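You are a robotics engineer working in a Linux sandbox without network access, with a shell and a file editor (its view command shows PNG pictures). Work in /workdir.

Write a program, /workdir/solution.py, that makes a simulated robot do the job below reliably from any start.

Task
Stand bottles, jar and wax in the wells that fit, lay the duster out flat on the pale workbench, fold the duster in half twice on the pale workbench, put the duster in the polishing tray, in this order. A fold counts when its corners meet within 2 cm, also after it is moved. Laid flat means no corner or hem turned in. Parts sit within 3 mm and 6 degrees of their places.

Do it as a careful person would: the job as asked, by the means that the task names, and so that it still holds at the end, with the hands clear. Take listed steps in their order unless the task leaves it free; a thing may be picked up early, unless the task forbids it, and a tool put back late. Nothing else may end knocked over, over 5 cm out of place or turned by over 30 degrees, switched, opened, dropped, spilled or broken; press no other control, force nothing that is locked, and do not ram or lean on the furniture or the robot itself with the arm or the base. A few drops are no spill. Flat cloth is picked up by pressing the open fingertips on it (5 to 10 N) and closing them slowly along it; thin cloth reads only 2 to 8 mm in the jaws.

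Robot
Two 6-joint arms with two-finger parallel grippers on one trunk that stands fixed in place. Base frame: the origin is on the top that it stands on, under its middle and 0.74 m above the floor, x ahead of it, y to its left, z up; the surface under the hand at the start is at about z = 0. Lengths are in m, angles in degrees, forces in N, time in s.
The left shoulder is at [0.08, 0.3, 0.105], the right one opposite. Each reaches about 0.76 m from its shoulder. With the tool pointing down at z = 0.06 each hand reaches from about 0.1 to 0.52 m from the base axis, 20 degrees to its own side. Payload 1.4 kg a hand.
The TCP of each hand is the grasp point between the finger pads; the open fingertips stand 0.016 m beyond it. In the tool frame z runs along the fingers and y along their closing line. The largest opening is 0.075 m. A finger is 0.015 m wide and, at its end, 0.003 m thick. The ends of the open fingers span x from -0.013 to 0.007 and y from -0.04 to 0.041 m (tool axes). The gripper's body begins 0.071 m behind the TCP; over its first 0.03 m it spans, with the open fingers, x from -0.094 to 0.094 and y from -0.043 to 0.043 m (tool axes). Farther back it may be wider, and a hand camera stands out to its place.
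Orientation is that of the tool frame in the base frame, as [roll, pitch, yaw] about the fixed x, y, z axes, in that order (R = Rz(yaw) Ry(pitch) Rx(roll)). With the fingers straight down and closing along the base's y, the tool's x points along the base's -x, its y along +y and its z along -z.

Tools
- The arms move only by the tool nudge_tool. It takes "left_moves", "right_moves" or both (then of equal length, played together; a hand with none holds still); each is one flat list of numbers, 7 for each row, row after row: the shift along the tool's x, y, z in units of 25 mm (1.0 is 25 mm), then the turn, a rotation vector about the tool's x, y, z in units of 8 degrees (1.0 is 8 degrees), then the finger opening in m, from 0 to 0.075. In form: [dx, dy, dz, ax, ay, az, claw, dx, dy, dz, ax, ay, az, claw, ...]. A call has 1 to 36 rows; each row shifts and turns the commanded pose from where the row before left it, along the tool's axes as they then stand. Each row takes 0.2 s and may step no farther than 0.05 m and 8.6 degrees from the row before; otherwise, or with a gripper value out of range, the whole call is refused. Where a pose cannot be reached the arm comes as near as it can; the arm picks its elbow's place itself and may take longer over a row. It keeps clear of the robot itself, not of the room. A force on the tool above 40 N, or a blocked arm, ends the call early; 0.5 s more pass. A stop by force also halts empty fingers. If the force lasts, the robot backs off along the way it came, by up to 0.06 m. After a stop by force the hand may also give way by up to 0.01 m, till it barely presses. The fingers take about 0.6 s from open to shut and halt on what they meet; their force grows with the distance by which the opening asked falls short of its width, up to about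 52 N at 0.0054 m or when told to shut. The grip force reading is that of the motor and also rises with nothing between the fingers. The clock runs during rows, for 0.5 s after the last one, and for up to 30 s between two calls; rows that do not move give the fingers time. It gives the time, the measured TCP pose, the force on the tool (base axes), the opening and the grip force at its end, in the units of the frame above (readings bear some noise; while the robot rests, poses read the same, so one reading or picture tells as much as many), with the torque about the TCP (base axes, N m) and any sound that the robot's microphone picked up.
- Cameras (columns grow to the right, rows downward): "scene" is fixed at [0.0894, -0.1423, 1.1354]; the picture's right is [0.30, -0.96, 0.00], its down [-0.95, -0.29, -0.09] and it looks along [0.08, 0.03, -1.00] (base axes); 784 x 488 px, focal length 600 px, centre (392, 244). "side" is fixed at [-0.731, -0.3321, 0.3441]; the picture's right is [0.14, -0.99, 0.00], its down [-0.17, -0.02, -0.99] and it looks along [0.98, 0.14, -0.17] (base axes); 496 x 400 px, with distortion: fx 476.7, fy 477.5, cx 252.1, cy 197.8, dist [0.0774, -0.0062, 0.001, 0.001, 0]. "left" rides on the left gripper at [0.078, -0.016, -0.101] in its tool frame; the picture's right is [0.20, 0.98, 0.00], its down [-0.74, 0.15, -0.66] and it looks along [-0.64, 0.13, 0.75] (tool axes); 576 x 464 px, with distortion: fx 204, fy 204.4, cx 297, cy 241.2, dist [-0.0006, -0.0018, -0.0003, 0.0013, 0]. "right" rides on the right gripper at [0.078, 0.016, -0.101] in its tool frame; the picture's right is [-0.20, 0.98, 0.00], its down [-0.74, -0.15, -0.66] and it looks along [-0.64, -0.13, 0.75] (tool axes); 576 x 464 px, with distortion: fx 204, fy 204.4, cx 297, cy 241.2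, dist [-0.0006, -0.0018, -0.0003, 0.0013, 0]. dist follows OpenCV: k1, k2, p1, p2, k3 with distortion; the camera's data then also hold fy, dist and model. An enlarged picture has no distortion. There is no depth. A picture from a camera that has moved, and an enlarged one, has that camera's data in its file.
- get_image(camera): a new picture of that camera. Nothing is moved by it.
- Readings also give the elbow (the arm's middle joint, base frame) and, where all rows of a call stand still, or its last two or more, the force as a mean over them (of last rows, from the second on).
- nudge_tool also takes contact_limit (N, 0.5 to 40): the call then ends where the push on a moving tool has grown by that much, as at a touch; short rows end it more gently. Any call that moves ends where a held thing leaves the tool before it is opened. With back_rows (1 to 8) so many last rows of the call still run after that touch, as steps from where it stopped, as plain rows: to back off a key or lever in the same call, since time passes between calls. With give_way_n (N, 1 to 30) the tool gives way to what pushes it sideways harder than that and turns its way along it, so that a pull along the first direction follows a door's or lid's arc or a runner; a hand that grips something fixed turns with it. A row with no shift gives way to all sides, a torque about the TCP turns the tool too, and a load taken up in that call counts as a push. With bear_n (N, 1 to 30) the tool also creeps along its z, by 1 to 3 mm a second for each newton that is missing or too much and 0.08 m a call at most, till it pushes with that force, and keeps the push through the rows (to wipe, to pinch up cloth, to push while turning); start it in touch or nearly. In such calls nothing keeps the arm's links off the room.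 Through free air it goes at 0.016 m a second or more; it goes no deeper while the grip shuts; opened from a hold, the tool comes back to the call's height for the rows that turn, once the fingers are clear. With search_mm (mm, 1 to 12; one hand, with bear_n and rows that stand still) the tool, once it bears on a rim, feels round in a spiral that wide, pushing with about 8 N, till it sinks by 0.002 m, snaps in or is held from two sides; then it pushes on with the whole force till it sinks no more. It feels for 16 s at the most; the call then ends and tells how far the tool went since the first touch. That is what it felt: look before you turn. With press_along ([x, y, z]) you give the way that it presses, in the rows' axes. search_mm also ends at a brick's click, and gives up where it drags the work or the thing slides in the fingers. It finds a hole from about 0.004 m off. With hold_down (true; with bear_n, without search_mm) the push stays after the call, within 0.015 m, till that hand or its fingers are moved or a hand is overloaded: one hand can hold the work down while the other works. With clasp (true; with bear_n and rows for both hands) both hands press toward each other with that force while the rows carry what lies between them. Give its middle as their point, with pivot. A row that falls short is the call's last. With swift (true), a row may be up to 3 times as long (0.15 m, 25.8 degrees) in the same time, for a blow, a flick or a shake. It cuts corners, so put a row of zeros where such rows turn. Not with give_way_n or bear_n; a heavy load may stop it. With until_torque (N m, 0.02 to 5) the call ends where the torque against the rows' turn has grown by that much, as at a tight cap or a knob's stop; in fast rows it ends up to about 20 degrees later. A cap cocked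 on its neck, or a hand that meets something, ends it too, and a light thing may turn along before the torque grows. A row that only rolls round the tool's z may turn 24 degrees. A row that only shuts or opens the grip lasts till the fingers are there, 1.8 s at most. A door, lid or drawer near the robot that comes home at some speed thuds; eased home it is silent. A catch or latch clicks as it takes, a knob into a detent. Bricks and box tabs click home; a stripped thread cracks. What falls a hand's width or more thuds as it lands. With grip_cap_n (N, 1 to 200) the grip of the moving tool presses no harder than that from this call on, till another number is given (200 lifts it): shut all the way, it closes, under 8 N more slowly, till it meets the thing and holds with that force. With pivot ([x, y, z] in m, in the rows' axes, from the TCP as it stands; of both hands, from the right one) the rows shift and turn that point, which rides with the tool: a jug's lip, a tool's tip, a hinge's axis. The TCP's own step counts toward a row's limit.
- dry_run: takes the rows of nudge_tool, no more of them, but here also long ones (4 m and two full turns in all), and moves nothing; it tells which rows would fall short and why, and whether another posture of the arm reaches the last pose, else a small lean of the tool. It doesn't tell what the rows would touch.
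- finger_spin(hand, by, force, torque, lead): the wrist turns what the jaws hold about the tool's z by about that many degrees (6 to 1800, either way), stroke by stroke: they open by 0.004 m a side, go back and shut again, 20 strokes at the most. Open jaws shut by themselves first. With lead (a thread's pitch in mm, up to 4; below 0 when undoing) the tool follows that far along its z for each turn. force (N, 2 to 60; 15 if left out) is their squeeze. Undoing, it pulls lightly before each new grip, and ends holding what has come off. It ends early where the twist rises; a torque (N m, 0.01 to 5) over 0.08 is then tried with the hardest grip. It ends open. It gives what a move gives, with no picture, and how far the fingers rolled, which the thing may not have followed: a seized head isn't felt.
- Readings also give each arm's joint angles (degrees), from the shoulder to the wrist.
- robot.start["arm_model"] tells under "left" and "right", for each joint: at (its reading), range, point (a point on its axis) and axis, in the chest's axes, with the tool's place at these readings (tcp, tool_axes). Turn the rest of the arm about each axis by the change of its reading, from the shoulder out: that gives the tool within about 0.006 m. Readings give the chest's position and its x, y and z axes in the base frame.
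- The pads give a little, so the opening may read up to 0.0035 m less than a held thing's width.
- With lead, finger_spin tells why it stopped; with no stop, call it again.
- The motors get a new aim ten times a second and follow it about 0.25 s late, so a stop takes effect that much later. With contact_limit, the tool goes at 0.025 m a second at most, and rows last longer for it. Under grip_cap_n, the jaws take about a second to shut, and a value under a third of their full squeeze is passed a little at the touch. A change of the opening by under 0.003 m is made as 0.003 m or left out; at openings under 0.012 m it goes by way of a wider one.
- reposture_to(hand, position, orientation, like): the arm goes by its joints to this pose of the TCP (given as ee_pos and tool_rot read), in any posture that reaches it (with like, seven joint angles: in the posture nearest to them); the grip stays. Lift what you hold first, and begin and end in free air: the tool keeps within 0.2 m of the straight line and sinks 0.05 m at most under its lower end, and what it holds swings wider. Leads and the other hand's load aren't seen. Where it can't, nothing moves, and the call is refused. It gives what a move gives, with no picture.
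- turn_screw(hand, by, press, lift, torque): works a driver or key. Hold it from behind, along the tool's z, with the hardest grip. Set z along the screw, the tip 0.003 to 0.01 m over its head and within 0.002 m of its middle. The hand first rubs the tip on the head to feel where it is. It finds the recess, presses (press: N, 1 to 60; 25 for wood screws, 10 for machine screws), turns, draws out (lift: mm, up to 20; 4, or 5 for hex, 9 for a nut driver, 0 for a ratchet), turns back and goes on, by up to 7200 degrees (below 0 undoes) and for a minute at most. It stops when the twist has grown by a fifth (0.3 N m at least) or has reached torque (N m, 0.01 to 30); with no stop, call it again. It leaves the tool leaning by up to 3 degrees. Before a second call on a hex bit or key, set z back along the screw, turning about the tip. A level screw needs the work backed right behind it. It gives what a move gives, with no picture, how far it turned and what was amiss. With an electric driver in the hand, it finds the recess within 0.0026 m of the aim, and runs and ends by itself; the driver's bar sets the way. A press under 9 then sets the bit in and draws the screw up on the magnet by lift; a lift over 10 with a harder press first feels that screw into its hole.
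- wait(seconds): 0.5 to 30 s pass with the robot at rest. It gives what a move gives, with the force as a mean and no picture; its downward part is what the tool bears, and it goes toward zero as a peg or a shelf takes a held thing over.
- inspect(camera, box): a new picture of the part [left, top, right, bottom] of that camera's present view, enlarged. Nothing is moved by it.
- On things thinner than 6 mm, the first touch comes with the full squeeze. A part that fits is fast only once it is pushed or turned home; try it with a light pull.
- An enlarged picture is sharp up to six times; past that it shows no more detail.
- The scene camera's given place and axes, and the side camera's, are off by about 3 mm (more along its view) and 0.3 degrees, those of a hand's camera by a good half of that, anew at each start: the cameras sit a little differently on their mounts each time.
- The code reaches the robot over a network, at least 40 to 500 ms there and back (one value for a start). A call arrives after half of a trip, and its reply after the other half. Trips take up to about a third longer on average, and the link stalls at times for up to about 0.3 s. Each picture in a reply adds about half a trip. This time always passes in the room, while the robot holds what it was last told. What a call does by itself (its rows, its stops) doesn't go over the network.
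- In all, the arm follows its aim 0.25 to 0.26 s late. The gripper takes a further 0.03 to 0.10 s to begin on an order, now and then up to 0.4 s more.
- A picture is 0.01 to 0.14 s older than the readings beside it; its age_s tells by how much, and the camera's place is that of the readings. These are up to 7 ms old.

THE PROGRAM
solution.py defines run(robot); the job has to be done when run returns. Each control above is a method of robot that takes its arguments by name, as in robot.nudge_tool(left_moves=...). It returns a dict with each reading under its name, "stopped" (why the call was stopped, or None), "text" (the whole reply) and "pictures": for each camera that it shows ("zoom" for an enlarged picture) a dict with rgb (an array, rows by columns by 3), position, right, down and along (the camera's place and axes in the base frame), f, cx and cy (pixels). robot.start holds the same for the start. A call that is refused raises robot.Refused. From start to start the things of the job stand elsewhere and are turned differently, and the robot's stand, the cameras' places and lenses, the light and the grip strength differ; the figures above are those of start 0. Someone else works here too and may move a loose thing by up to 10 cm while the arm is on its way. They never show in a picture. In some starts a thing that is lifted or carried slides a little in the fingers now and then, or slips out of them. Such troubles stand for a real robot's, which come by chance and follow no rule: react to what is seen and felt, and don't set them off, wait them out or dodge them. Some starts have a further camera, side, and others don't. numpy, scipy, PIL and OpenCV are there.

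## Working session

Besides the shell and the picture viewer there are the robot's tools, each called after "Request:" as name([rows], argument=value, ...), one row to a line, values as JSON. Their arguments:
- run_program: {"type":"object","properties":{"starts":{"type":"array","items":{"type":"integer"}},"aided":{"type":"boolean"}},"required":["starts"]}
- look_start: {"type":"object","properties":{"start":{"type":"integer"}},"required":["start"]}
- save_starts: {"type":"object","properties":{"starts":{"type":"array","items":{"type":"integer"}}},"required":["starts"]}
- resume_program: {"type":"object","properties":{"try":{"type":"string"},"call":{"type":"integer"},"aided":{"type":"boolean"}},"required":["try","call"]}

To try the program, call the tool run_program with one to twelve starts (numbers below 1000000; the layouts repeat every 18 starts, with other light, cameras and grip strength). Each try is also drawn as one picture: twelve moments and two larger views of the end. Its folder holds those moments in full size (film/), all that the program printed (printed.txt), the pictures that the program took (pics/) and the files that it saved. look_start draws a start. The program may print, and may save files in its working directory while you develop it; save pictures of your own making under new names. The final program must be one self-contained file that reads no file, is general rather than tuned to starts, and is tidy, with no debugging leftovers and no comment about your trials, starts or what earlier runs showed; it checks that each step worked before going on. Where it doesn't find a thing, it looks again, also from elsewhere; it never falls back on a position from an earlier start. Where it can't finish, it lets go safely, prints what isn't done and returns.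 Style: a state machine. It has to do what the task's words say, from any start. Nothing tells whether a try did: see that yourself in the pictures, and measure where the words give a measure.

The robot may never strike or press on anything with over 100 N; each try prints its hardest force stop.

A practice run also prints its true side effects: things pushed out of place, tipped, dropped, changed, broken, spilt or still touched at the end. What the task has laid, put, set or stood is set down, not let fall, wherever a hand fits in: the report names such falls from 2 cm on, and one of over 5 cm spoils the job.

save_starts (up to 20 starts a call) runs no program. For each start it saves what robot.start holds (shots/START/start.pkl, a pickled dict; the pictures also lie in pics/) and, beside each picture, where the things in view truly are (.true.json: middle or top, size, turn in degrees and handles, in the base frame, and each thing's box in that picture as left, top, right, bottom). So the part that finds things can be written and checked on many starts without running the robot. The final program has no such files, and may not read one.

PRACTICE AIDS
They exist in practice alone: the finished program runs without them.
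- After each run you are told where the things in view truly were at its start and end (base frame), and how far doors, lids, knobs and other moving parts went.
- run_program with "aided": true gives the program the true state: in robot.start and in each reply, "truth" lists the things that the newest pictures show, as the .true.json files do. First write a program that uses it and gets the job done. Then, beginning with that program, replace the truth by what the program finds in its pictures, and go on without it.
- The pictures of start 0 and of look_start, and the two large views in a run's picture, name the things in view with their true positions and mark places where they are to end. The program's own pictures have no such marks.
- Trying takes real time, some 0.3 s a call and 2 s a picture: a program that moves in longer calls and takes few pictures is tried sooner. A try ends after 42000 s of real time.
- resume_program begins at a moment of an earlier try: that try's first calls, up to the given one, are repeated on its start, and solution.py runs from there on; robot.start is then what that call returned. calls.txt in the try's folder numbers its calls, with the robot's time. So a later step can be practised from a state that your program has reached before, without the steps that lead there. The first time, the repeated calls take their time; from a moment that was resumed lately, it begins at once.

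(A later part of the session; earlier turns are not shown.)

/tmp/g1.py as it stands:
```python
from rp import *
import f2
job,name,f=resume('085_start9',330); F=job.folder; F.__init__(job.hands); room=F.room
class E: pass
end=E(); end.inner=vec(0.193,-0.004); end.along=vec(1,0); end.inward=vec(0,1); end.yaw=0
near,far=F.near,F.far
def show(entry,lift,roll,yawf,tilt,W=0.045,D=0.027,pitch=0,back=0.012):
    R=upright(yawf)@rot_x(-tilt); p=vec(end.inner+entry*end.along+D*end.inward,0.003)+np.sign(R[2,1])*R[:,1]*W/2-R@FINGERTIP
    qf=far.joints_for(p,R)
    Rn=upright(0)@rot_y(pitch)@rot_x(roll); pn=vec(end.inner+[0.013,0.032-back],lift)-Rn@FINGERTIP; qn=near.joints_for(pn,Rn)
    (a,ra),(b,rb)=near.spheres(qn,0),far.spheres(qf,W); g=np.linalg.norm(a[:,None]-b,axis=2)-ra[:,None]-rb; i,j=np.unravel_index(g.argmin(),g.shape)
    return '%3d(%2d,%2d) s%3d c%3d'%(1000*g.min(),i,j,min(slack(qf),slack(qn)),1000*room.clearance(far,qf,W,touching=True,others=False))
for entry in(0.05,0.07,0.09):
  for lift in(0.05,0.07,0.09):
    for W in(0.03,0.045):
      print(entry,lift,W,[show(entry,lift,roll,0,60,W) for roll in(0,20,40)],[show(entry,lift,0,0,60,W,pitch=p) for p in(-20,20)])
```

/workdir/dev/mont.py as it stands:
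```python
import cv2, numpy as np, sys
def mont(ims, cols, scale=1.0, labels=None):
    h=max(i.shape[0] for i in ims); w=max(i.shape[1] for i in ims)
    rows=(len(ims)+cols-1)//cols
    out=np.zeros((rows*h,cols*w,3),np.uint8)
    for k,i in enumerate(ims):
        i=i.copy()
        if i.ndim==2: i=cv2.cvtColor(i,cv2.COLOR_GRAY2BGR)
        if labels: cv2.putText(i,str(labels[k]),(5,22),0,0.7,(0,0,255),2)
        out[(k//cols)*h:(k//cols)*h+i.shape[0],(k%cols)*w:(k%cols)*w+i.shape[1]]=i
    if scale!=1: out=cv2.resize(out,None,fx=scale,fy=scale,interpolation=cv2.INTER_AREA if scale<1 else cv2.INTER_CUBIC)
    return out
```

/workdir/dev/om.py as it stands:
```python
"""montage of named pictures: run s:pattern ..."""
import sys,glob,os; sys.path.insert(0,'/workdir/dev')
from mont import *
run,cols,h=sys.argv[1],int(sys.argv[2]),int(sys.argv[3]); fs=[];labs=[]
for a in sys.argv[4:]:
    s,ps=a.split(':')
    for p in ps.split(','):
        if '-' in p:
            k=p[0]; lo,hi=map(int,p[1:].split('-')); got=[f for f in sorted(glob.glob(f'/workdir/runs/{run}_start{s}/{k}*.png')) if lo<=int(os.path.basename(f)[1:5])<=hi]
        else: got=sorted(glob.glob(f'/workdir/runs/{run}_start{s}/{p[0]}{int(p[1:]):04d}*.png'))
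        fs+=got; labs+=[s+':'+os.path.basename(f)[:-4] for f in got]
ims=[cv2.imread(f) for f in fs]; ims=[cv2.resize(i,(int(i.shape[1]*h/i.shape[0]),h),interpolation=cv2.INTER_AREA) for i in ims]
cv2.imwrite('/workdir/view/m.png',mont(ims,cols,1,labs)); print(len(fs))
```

Request:
resume_program(try="085_start9", call=330, aided=true)

```text
start 9: the program ran to its end; ended at 849 s after 123 calls; force stops 0; side effects: none; picture: runs/123_start9/film.png
truly, at the start (base frame, m): polishing tray middle [0.243, -0.012, 0.014], turned 29.0 degrees; shellac bottle middle [0.284, 0.028, 0.054], turned 29.0 degrees; oil bottle middle [0.244, -0.119, 0.046], turned 29.0 degrees; pumice jar middle [0.323, -0.065, 0.034], turned 29.0 degrees; wax stick middle [0.201, -0.029, 0.044], turned 29.0 degrees; duster middle [0.294, 0.571, 0.017], its own corners [[0.241, 0.458, 0.001], [0.215, 0.587, 0.001], [0.411, 0.645, 0.001], [0.406, 0.59, 0.001]], 27% lying open; pale workbench top [0.16, 0.345, 0.0], turned -90.0 degrees; polishing tray top [0.26, -0.043, 0.006], turned 29.0 degrees
truly, at the end (base frame, m): polishing tray middle [0.279, -0.295, 0.014], turned 90.0 degrees; shellac bottle middle [0.162, -0.38, 0.054], turned 61.0 degrees; oil bottle middle [0.162, -0.325, 0.046], turned 78.0 degrees; pumice jar middle [0.162, -0.265, 0.034], turned 86.0 degrees; wax stick middle [0.162, -0.205, 0.044], turned 97.0 degrees; duster middle [0.272, 0.208, 0.001], its own corners [[0.353, 0.389, 0.001], [0.359, 0.034, 0.001], [0.359, 0.03, 0.004], [0.353, 0.384, 0.006]], 52% lying open; pale workbench top [0.16, 0.345, 0.0], turned -90.0 degrees; polishing tray top [0.315, -0.295, 0.006], turned 90.0 degrees
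```

```bash
cd /workdir; grep -v 'hardest press' runs/123_start9/log.txt | cut -c1-200; python3 dev/om.py 123 4 220 9:t330-999
```

```text
333 see [[374,205,1],[373,-152,1],[374,-155,4],[374,199,6]] 0.51 top 0.006 share 0.50 [177,354,175,354] stray 3 [3,3,3,1] whole 1 [357, 360, 7, 4, 351, 354]
333 push [('[291,25]', '[-29,202]', -90, 0)]
345 see [[349,391,1],[348,39,1],[350,37,4],[349,386,6]] 0.52 top 0.007 share 0.49 [176,349,176,353] stray 3 [3,2,3,2] whole 1 [352, 354, 7, 4, 347, 349]
345 trial 0.048 0.014 69 0.04 0.021 0.067 () 0.0 [[350,37,4],[348,39,1]]
357   tunnel [304,35] corner [355,35] h 0 outer [352,39] [[358,44,4],[354,47,1]]
359   no tunnel
364 see [[354,386,1],[352,41,1],[355,37,2],[354,381,6]] 0.5 top 0.01 share 0.49 [173,345,178,354] stray 4 [4,1,3,4] whole 1 [345, 349, 7, 5, 340, 344]
364 trial 0.07 0.018 69 0.04 0.021 0.067 (0.006,) 0.0 [[355,37,2],[352,41,1]]
375   tunnel [343,35] corner [356,36] h 1 outer [353,38] [[359,42,1],[356,45,1]]
378   tunnel [305,30] corner [354,32] h 0 outer [353,38] [[359,41,1],[357,44,1]]
380   no tunnel
385 see [[354,386,1],[356,36,1],[356,33,2],[353,381,5]] 0.5 top 0.009 share 0.49 [355,172,349,176] stray 3 [2,3,1,3] whole 1 [350, 353, 6, 3, 345, 348]
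385 trial 0.048 0.01 69 0.04 0.021 0.067 (0.008, 0.008) 0.0 [[356,33,2],[356,36,1]]
394   tunnel [348,32] corner [363,33] h 1 outer [357,35] [[364,37,1],[362,40,1]]
397   tunnel [347,28] corner [358,29] h 1 outer [357,35] [[361,35,1],[359,38,1]]
400   tunnel [349,27] corner [353,27] h 0 outer [357,35] [[362,38,1],[359,41,1]]
402   no tunnel
407 see [[355,382,1],[360,40,1],[362,35,1],[355,377,6]] 0.5 top 0.019 share 0.48 [354,163,350,178] stray 16 [2,3,5,5] whole 1 [342, 347, 7, 5, 337, 342]
407 push [('[271,206]', '[-5,20]', -90, 0)]
417 see [[354,395,1],[357,46,1],[358,43,4],[354,390,6]] 0.52 top 0.008 share 0.49 [353,173,347,177] stray 3 [3,2,1,3] whole 1 [349, 352, 7, 4, 344, 347]
417 trial 0.089 0.022 69 0.04 0.012 0.067 () 0.0 [[358,43,4],[357,46,1]]
427   tunnel [296,36] corner [346,37] h 18 outer [359,46] [[346,39,2],[343,41,1]]
433     entered 0.04 tip [293,54,24] [[345,39,2],[343,41,1]] tool [[-51,-26,-8],[-49,-26,-5]] d 3
437     in 0.04 tip [347,65,26] [[356,35,23],[357,40,16]] tool [[-8,-13,-27],[-9,-18,-20]] d 9
443     shut 0.0022 tip [346,58,30] [[352,34,44],[353,39,41]] tool [[-5,0,-27],[-7,0,-22]] d 6
453 see [[353,389,1],[359,34,1],[359,30,4],[353,384,6]] 0.52 top 0.007 share 0.49 [354,175,355,174] stray 3 [2,2,3,3] whole 1 [355, 359, 7, 5, 350, 354]
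7
```

```bash
cd /workdir; python3 dev/om.py 123 4 280 9:v357,v375,v378,v394,v400,v427,v433,v437,v443,v444,t427
```

```text
11
```

View /workdir/view/m.png

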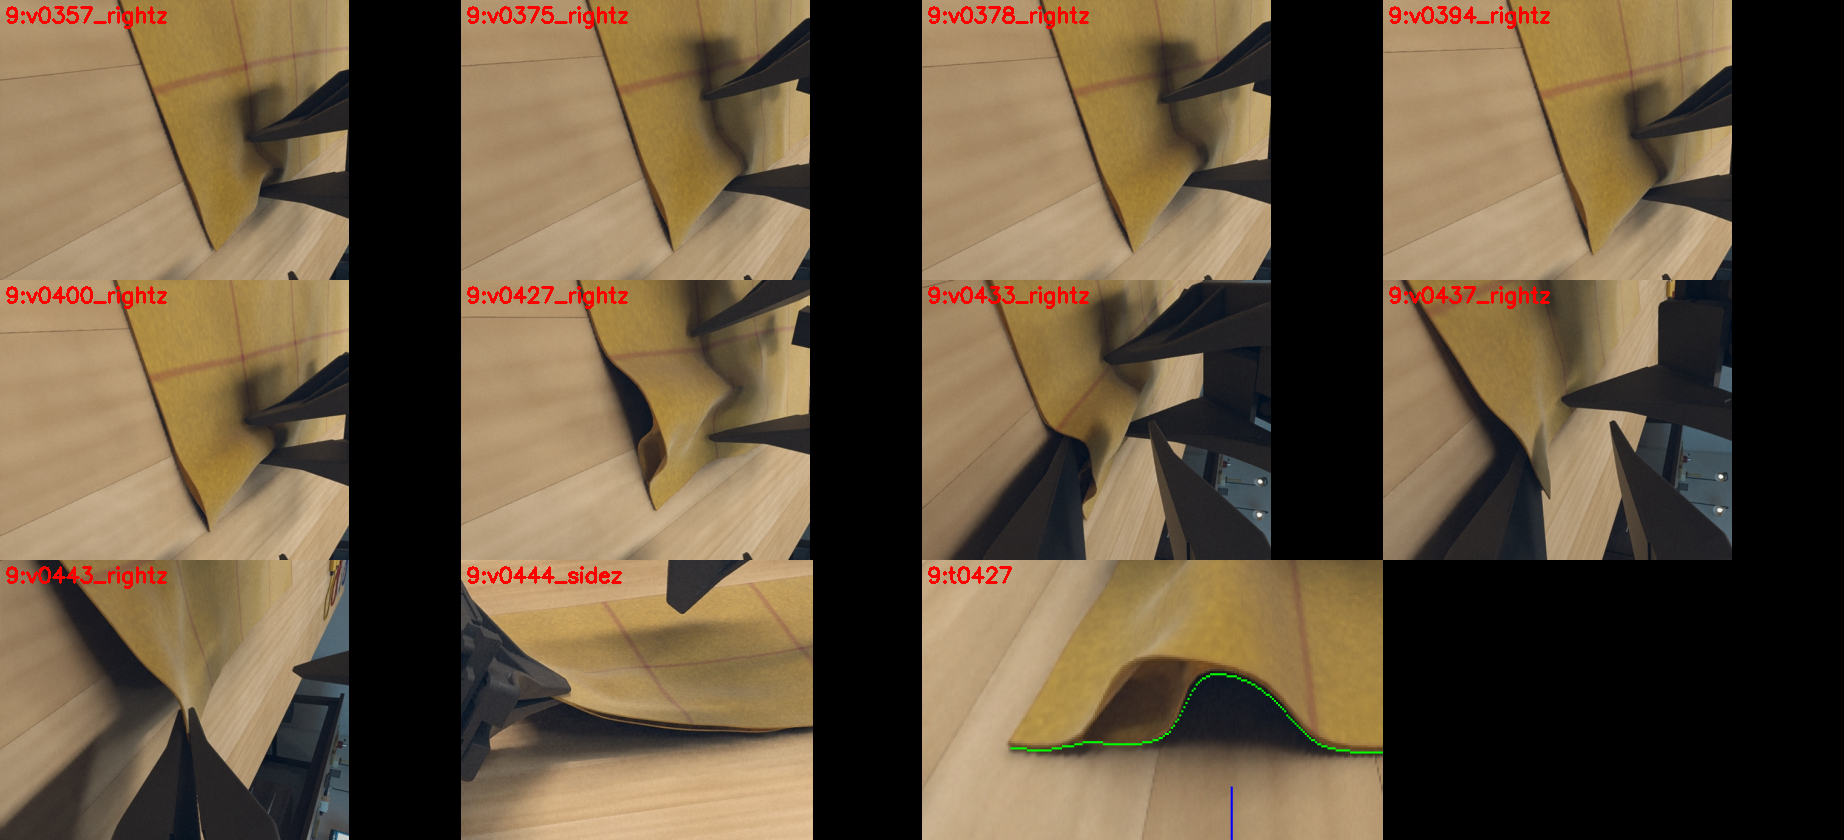

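```bash
cd /workdir
python3 dev/om.py 120 5 300 18:o416,o462 19:o549 21:o257 25:o391,o477 28:o389,o423 32:o341,o396 35:o358,o404,o451,o478 40:o431,o502 48:o307,o353,o378,o431
```

```text
20
```

View /workdir/view/m.png

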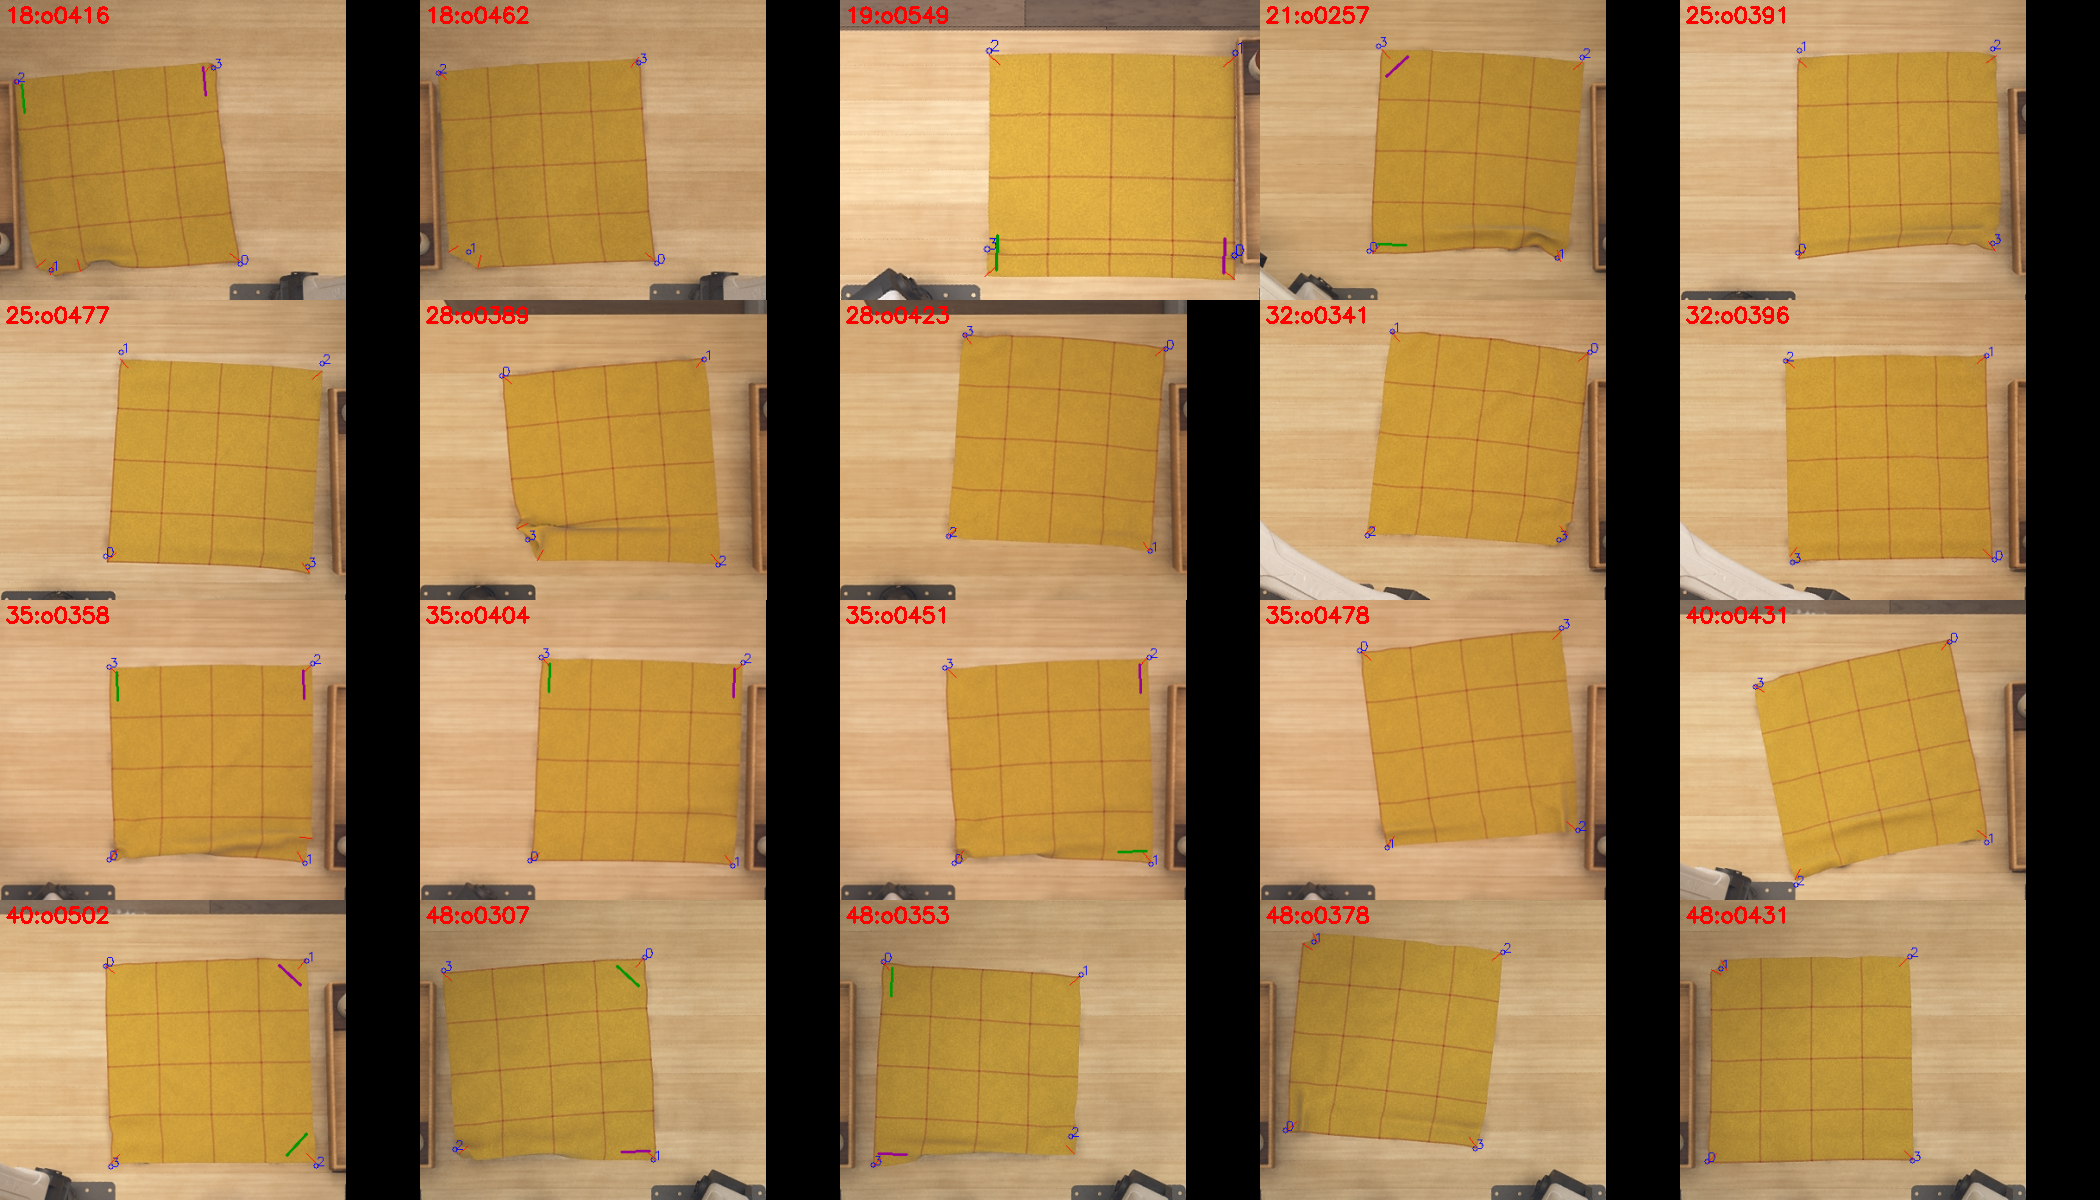

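```bash
cd /workdir; wc -l parts/*.py; cat parts/10_base.py parts/20_arm.py
```

```text
   162 parts/10_base.py
   275 parts/20_arm.py
   330 parts/30_tray.py
   246 parts/40_room.py
   123 parts/50_slide.py
   176 parts/55_wells.py
   192 parts/60_cloth.py
   189 parts/70_hands.py
   205 parts/80_spread.py
   346 parts/85_fold.py
   153 parts/90_job.py
  2397 total
"""Stand four containers in their wells, spread and fold a duster, and put it in the tray."""
import contextlib
import functools
import itertools

import cv2
import numpy as np
from scipy import ndimage
from scipy.optimize import least_squares

# ------------------------------------------------------------------ geometry

UP = np.array([0.0, 0.0, 1.0])


class Setback(Exception):
    """A step did not work out; the state machine decides what follows."""


def vec(*parts):
    return np.hstack(parts).astype(float)


def unit(v):
    v = np.asarray(v, float)
    return v / (np.linalg.norm(v) + 1e-12)


def dist(a, b):
    return float(np.linalg.norm(np.asarray(a, float) - b))


def wrap(angle, period=360.0):
    return (angle + period / 2) % period - period / 2


def heading(v):
    return float(np.degrees(np.arctan2(v[1], v[0])))


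def toward(angle):
    return np.array([np.cos(np.radians(angle)), np.sin(np.radians(angle))])


def rot_x(angle):
    c, s = np.cos(np.radians(angle)), np.sin(np.radians(angle))
    return np.array([[1, 0, 0], [0, c, -s], [0, s, c]])


def rot_y(angle):
    c, s = np.cos(np.radians(angle)), np.sin(np.radians(angle))
    return np.array([[c, 0, s], [0, 1, 0], [-s, 0, c]])


def rot_z(angle):
    c, s = np.cos(np.radians(angle)), np.sin(np.radians(angle))
    return np.array([[c, -s, 0], [s, c, 0], [0, 0, 1]])


def rot(vector):
    """Rotation matrix of a rotation vector in degrees."""
    return cv2.Rodrigues(np.radians(np.asarray(vector, float)))[0]


def rotvec(R):
    """Rotation vector of a rotation matrix, in degrees."""
    axis = np.array([R[2, 1] - R[1, 2], R[0, 2] - R[2, 0], R[1, 0] - R[0, 1]]) / 2
    sine = np.linalg.norm(axis)
    return axis * np.degrees(np.arctan2(sine, (np.trace(R) - 1) / 2)) / max(sine, 1e-12)


def upright(yaw):
    """Tool pointing straight down, its camera looking along the heading yaw."""
    return rot_z(yaw) @ np.diag([-1.0, 1.0, -1.0])


def leaning(yaw, lean, lean_heading):
    """As upright, with the fingertips swung out by lean toward lean_heading."""
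    return rot_z(lean_heading) @ rot_y(-lean) @ upright(yaw - lean_heading)


def attitude(yaw, lean):
    """Tool axes for a yaw and a lean about the closing line, which keeps the two fingertips level."""
    return leaning(yaw, lean, yaw)


def patch(low, high, count=7):
    """Points spread over a rectangle of the bench."""
    return np.array([vec(x, y, 0) for x in np.linspace(low[0], high[0], count) for y in np.linspace(low[1], high[1], count)])


# ------------------------------------------------------------------- cameras

def project(cam, points):
    d = np.asarray(points, float) - cam["position"]
    z = np.maximum(d @ cam["along"], 1e-4)
    x, y = d @ cam["right"] / z, d @ cam["down"] / z
    if cam.get("dist") is not None:
        k1, k2, p1, p2, k3 = cam["dist"]
        xs, ys = np.clip(x, -2, 2), np.clip(y, -2, 2)
        r2 = xs * xs + ys * ys
        gain = 1 + r2 * (k1 + r2 * (k2 + r2 * k3))
        x, y = (x * gain + 2 * p1 * xs * ys + p2 * (r2 + 2 * xs * xs),
                y * gain + p1 * (r2 + 2 * ys * ys) + 2 * p2 * xs * ys)
    return np.stack([cam["f"] * x + cam["cx"], cam.get("fy", cam["f"]) * y + cam["cy"]], -1)


def in_picture(cam, pixels, border=0):
    rows, cols = cam["rgb"].shape[:2]
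    return ((pixels > border) & (pixels < [cols - border, rows - border])).all(-1)


def sample(image, pixels):
    """Image values at pixel places given in an array of any shape."""
    shape = pixels.shape[:-1]
    flat = (pixels.reshape(-1, 2) - 0.5).astype(np.float32)
    count = len(flat)
    flat = np.vstack([flat, np.zeros((1000 - count % 1000, 2), np.float32)]).reshape(-1, 1000, 2)
    values = cv2.remap(image, flat[..., 0], flat[..., 1], cv2.INTER_LINEAR, borderMode=cv2.BORDER_REPLICATE)
    return values.reshape(-1, *image.shape[2:])[:count].reshape(*shape, *image.shape[2:])


def carried(cam, R, shift):
    """The camera after the rigid motion x -> R x + shift."""
    return dict(cam, position=R @ cam["position"] + shift,
                right=R @ cam["right"], down=R @ cam["down"], along=R @ cam["along"])


def nudged(cam, change, pivot):
    """The camera shifted (mm) and turned (degrees) about a pivot."""
    R = rot(change[3:])
    return carried(cam, R, pivot - R @ pivot + change[:3] / 1000)


class Grid:
    """A top-down raster of part of the bench; rows run along x, columns along y."""

    def __init__(self, low, high, cell):
        self.low, self.cell = np.array(low, float), cell
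        self.shape = tuple(np.ceil((np.array(high) - low) / cell).astype(int))

    def places(self):
        return self.place(np.moveaxis(np.indices(self.shape), 0, -1))

    def place(self, index):
        return self.low + np.asarray(index) * self.cell

    def index(self, place):
        return (np.asarray(place)[..., :2] - self.low) / self.cell

    def read(self, raster, place):
        i = np.clip(np.rint(self.index(place)).astype(int), 0, np.array(self.shape) - 1)
        return raster[i[..., 0], i[..., 1]]

    def picture(self, cam, z=0.0):
        """The camera's picture laid on the plane z, and which cells it covers."""
        points = np.dstack([self.places(), np.full(self.shape, z)])
        pixels = project(cam, points)
        shrink = self.cell * cam["f"] / max(cam["position"][2], 0.1)
        rgb = cv2.GaussianBlur(cam["rgb"], (0, 0), 0.4 * shrink) if shrink > 1.5 else cam["rgb"]
        return sample(rgb, pixels), in_picture(cam, pixels, 1)


# ---------------------------------------------------------------------- arms

UPPER_ARM, FOREARM, FOREARM_BEND, WRIST = 0.264, 0.2523, 13.76, 0.0738
WRIST_TO_TCP = np.array([0.044, 0.0, 0.1667])
FINGERTIP = np.array([-0.003, 0.0, 0.016])
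JOINT_LOW = np.array([-140.0, -80.0, 26.0, -83.0, -80.0, -113.0])
JOINT_HIGH = np.array([140.0, 112.0, 168.0, 83.0, 80.0, 113.0])
OPEN = 0.075
# Spread of the errors that an arm is calibrated for: joint zeros (degrees), base shift (mm),
# base tilt (degrees), elbow sag (degrees per metre of lever), camera mount (mm, degrees).
ERROR_SPREAD = vec([0.4, 0.5, 1.0, 3, 2.5, 3], [10, 8, 3], [0.25, 0.25], [2.0], [1.7] * 3, [0.2] * 3)


def chain(axis, q):
    """TCP, tool axes and the places of shoulder, elbow, wrist and hand for joint angles q."""
    turn = rot_z(q[0])
    shoulder = axis + 0.02 * turn[:, 0]
    elbow = shoulder + UPPER_ARM * turn @ rot_y(q[1])[:, 2]
    wrist = elbow + FOREARM * turn @ rot_y(q[1] + q[2] - FOREARM_BEND)[:, 2]
    pitch = turn @ rot_y(q[1] + q[2] + q[3])
    hand = wrist + WRIST * pitch[:, 2]
    R = pitch @ rot_x(q[4]) @ rot_z(q[5])
    return hand + R @ WRIST_TO_TCP, R, (shoulder, elbow, wrist, hand)


def solve_chain(axis, p, R):
    """Joint angles for a pose; where it is too far, the elbow's angle lies beyond its limit."""
    hand = p - R @ WRIST_TO_TCP - axis
    yaw = heading(hand)
    local = rot_z(-yaw) @ R
    swing = np.degrees(np.arcsin(np.clip(-local[1, 2], -1, 1)))
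    pitch = wrap(heading([local[2, 2], local[0, 2]]) - 120) + 120
    roll = heading((rot_x(-swing) @ rot_y(-pitch) @ local)[:, 0])
    out, up = vec(np.hypot(hand[0], hand[1]) - 0.02, hand[2]) - WRIST * toward(pitch)[::-1]
    cosine = (out ** 2 + up ** 2 - UPPER_ARM ** 2 - FOREARM ** 2) / (2 * UPPER_ARM * FOREARM)
    bend = np.degrees(np.arccos(np.clip(cosine, -1, 1))) - 200 * max(cosine - 1, 0)
    shoulder = heading([up, out]) - heading(vec(UPPER_ARM, 0) + FOREARM * toward(bend))
    return vec(yaw, shoulder, bend + FOREARM_BEND, pitch - shoulder - bend - FOREARM_BEND, swing, roll)


def slack(q):
    """Degrees that the nearest joint has left to its limit."""
    return float(min((q - JOINT_LOW).min(), (JOINT_HIGH - q).min()))


class Arm:
    """One arm, commanded in true poses; its calibration turns them into motor poses."""

    def __init__(self, rig, name):
        self.rig, self.name = rig, name
        self.side = 1 if name == "left" else -1
        self.axis = np.array([0.06, 0.3 * self.side, 0.105])
        self.errors = np.zeros(len(ERROR_SPREAD))
        self.sightings = []
        self.calibrated = self.holding = self.fell_short = False
        self.attitude = 0.0, 0.0
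        self.width = min(self.reading("width"), OPEN)
        self.aim = p, R = self.motor_pose()
        self.camera = carried(rig.reply["pictures"][name], R.T, -R.T @ p)
        self.rest = None, None

    def reading(self, what):
        return self.rig.reply[f"{self.name}_{what}"]

    def motor_pose(self):
        roll, pitch, yaw = self.reading("tool_rot")
        return vec(self.reading("ee_pos")), rot_z(yaw) @ rot_y(pitch) @ rot_x(roll)

    def motor_joints(self, pose=None):
        return solve_chain(self.axis, *(pose or self.motor_pose()))

    def bearing(self, place):
        return heading(np.asarray(place)[:2] - self.axis[:2])

    def radius(self, place):
        return dist(np.asarray(place)[:2], self.axis[:2])

    @staticmethod
    def joint_errors(q, errors):
        lever = FOREARM * np.sin(np.radians(q[1] + q[2] - FOREARM_BEND)) + 0.1 * np.sin(np.radians(q[1:4].sum()))
        return errors[:6] + vec(0, 0, errors[11] * (lever - 0.25), 0, 0, 0)

    def true_pose(self, q, errors=None):
        errors = self.errors if errors is None else errors
        p, R, _ = chain(self.axis, q + self.joint_errors(q, errors))
        tilt = rot(vec(errors[9:11], 0))
        return self.axis + tilt @ (p - self.axis) + errors[6:9] / 1000, tilt @ R

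    def joints_for(self, p, R):
        untilt = rot(vec(-self.errors[9:11], 0))
        q = solve_chain(self.axis, self.axis + untilt @ (p - self.errors[6:9] / 1000 - self.axis), untilt @ R)
        return q - self.joint_errors(q, self.errors)

    def pose(self):
        return self.true_pose(self.motor_joints())

    def aimed(self):
        return self.true_pose(self.motor_joints(self.aim))

    def tip(self):
        p, R = self.pose()
        return p + R @ FINGERTIP

    def raised(self, height):
        """The aimed pose with the fingertips higher, pitched outward if the arm needs that."""
        p, R = self.aimed()
        tip, across = p + R @ FINGERTIP + height * UP, vec(toward(self.bearing(p) - 90), 0)
        poses = [(tip - axes @ FINGERTIP, axes) for axes in (rot(across * pitch) @ R for pitch in range(0, 31, 2))]
        return max(poses, key=lambda pose: min(slack(self.joints_for(*pose)), 2))

    def true_camera(self, cam, q, errors=None):
        """A picture of this hand's camera with the camera put where it truly was."""
        errors = self.errors if errors is None else errors
        p0, R0, _ = chain(self.axis, q)
        p, R = self.true_pose(q, errors)
        turn = R @ rot(errors[15:18]) @ R0.T
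        offset = R0.T @ (cam["position"] - p0) + errors[12:15] / 1000
        return carried(cam, turn, p + R @ offset - turn @ cam["position"])

    def learn(self, cam, q, seen, covariance):
        """Add a measured place of the hand camera and fit the arm's errors to all so far."""
        bare = [{k: c[k] for k in ("position", "right", "down", "along")} for c in (cam, seen)]
        weight = np.linalg.inv(np.linalg.cholesky(covariance + np.diag([0.6] * 3 + [0.04] * 3)))
        self.sightings.append((bare[0], q, bare[1], weight))
        self.errors = least_squares(self.misfit, self.errors, loss="soft_l1", f_scale=2.0,
                                    x_scale=ERROR_SPREAD).x

    def misfit(self, errors):
        parts = [errors / ERROR_SPREAD]
        for cam, q, seen, weight in self.sightings:
            model = self.true_camera(cam, q, errors)
            turn = sum(np.outer(model[k], seen[k]) for k in ("right", "down", "along"))
            parts.append(weight @ vec(1000 * (model["position"] - seen["position"]), rotvec(turn)))
        return np.concatenate(parts)

    def spheres(self, q, width):
        """Centres and radii of balls that enclose the arm; the fingers' ten come first."""
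        p, R = self.true_pose(q)
        shoulder, elbow, wrist, hand = chain(self.axis, q)[2]
        crank = elbow + 0.06 * rot_z(q[0]) @ rot_y(q[1] + q[2] - 90)[:, 2]
        finger = [(-0.003, 0.002, 0.008, 0.008), (-0.012, 0.005, -0.012, 0.014), (-0.008, 0.01, -0.036, 0.015),
                  (-0.04, 0.01, -0.035, 0.016), (-0.078, 0.01, -0.05, 0.016)]
        balls = [(x, s * (width / 2 + y), z, r) for x, y, z, r in finger for s in (-1, 1)]
        balls += [(x, y, -0.08, 0.026) for x in (-0.02, -0.07) for y in (-0.02, 0.02)]
        balls += [(0.085, -0.016 * self.side, -0.105, 0.02), (0.035, 0, -0.115, 0.015), (-0.044, 0, -0.12, 0.035)]
        balls = np.array(balls)
        motor = hand - 0.066 * rot_z(q[0]) @ rot_y(q[1:4].sum())[:, 0]
        links = [motor, hand, wrist, elbow, crank]
        links += [a + (b - a) * t for a, b in ((shoulder, elbow), (crank, wrist)) for t in (0.25, 0.5, 0.75)]
        return (np.vstack([p + balls[:, :3] @ R.T, links]),
                vec(balls[:, 3], 0.043, 0.045, 0.05, 0.055, 0.045, [0.04] * 6))

    def resting_spheres(self):
        if self.rest[0] is not self.aim:
            self.rest = self.aim, self.spheres(self.motor_joints(self.aim), OPEN)
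        return self.rest[1]

    def sweep(self, q0, q1):
        """Joint angles, one set for each row, along a straight line in joint space."""
        poses = [chain(self.axis, q0 + (q1 - q0) * k / 8)[:2] for k in range(9)]
        longest = max(max(dist(a[0], b[0]) / 0.044, np.linalg.norm(rotvec(a[1].T @ b[1])) / 8)
                      for a, b in zip(poses, poses[1:]))
        count = int(max(1, np.ceil(8 * longest)))
        return [q0 + (q1 - q0) * k / count for k in range(1, count + 1)]

    def rows(self, path, widths):
        rows, (p0, R0) = [], self.aim
        for q, self.width in zip(path, widths):
            p1, R1, _ = chain(self.axis, q)
            rows += vec(R0.T @ (p1 - p0) / 0.025, rotvec(R0.T @ R1) / 8, self.width).tolist()
            p0, R0 = p1, R1
        return rows

    def note_aim(self, path, options):
        """Keep track of the commanded pose, which a stop or a press leaves off the path's end."""
        text, (now, axes) = self.rig.reply["text"], self.motor_pose()
        p, R = chain(self.axis, path[-1])[:2]
        if "the measured one" in text:
            p, R = now, axes
        elif self.rig.reply["stopped"] or "search_mm" in options:
            p, R = now, min((chain(self.axis, q) for q in path), key=lambda pose: dist(pose[0], now))[1]
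        elif "bear_n" in options:
            p = vec(p[:2], now[2])
        self.aim, self.fell_short = (p, R), f"{self.name} hand out of reach" in text and dist(p, now) > 0.015

    def play(self, path, width=None, **options):
        return self.rig.play([self], [path], width, **options)

    def follow(self, poses, **options):
        return self.rig.follow([self], [[pose] for pose in poses], **options)

    def shift(self, by, **options):
        return self.rig.shift([self], by, **options)

    def hold(self, width=None, rows=1, **options):
        return self.rig.hold([self], width, rows, **options)

    def settle(self, p, R):
        self.rig.settle([self], [(p, R)])


def lines(arms, stations, step, turn):
    """For each arm the joint angles, row by row, along straight lines through its poses."""
    paths, last = [[] for _ in arms], [arm.aimed() for arm in arms]
    for poses in stations:
        moves = [(p1 - p0, rotvec(R0.T @ R1)) for (p0, R0), (p1, R1) in zip(last, poses)]
        count = int(np.ceil(max(max(np.linalg.norm(d) / step, np.linalg.norm(w) / turn, 1) for d, w in moves)))
        for arm, path, (p, R), (d, w) in zip(arms, paths, last, moves):
            path += [arm.joints_for(p + d * k / count, R @ rot(w * k / count)) for k in range(1, count + 1)]
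        last = poses
    return paths


class Rig:
    """The robot's calls, with the last readings kept."""

    def __init__(self, robot):
        self.robot, self.reply = robot, robot.start
        self.scene = robot.start["pictures"]["scene"]
        self.arms = [Arm(self, "left"), Arm(self, "right")]

    def other(self, arm):
        return self.arms[arm is self.arms[0]]

    def play(self, arms, paths, width=None, **options):
        """Run joint paths of equal length together; gives why they were stopped, or None."""
        if any(min(map(slack, path)) < min(slack(arm.motor_joints(arm.aim)), 0) - 2 for arm, path in zip(arms, paths)):
            raise Setback("a pose on the way is out of reach")
        widths = [np.broadcast_to(arm.width if width is None else width, len(paths[0])) for arm in arms]
        for first in range(0, len(paths[0]), 36):
            parts = [path[first:first + 36] for path in paths]
            moves = {f"{arm.name}_moves": arm.rows(part, w[first:]) for arm, part, w in zip(arms, parts, widths)}
            self.reply = self.robot.nudge_tool(**moves, **options)
            for arm, part in zip(arms, parts):
                arm.note_aim(part, options)
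            if self.reply["stopped"]:
                return self.reply["stopped"]
        return "a hand fell short of its pose" if any(arm.fell_short for arm in arms) else None

    def follow(self, arms, stations, step=0.04, turn=7.5, **options):
        return self.play(arms, lines(arms, stations, step, turn), **options)

    def shift(self, arms, by, **options):
        return self.follow(arms, [[(p + by, R) for p, R in (arm.aimed() for arm in arms)]], **options)

    def rise(self, arms, height, **options):
        return self.follow(arms, [[arm.raised(height) for arm in arms]], step=0.015, **options)

    def hold(self, arms, width=None, rows=1, **options):
        """Stand still, with a new opening if one is given."""
        return self.play(arms, [[arm.motor_joints(arm.aim)] * rows for arm in arms], width, **options)

    def settle(self, arms, poses, within=0.001):
        """Take out what the soft joints leave between the tools and their poses."""
        for _ in range(3):
            if all(dist(p, now) < within and np.linalg.norm(rotvec(axes.T @ R)) < 700 * within
                   for (p, R), (now, axes) in zip(poses, (arm.pose() for arm in arms))):
                break
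            for arm in arms:
                arm.aim = arm.motor_pose()
            if self.follow(arms, [poses]):
                break

    def picture(self, camera):
        return self.robot.get_image(camera=camera)["pictures"][camera]

    def close_up(self, camera, view, points, pad=4):
        """An enlarged picture of the part of a view that holds the points."""
        size = np.array(view["rgb"].shape[1::-1])
        pixels = project(view, points)
        low = np.clip(pixels.min(0) - pad, 0, size - 24)
        high = np.clip(pixels.max(0) + pad, low + 24, size)
        return self.robot.inspect(camera=camera, box=[int(v) for v in (*low, *high)])["pictures"]["zoom"]
```

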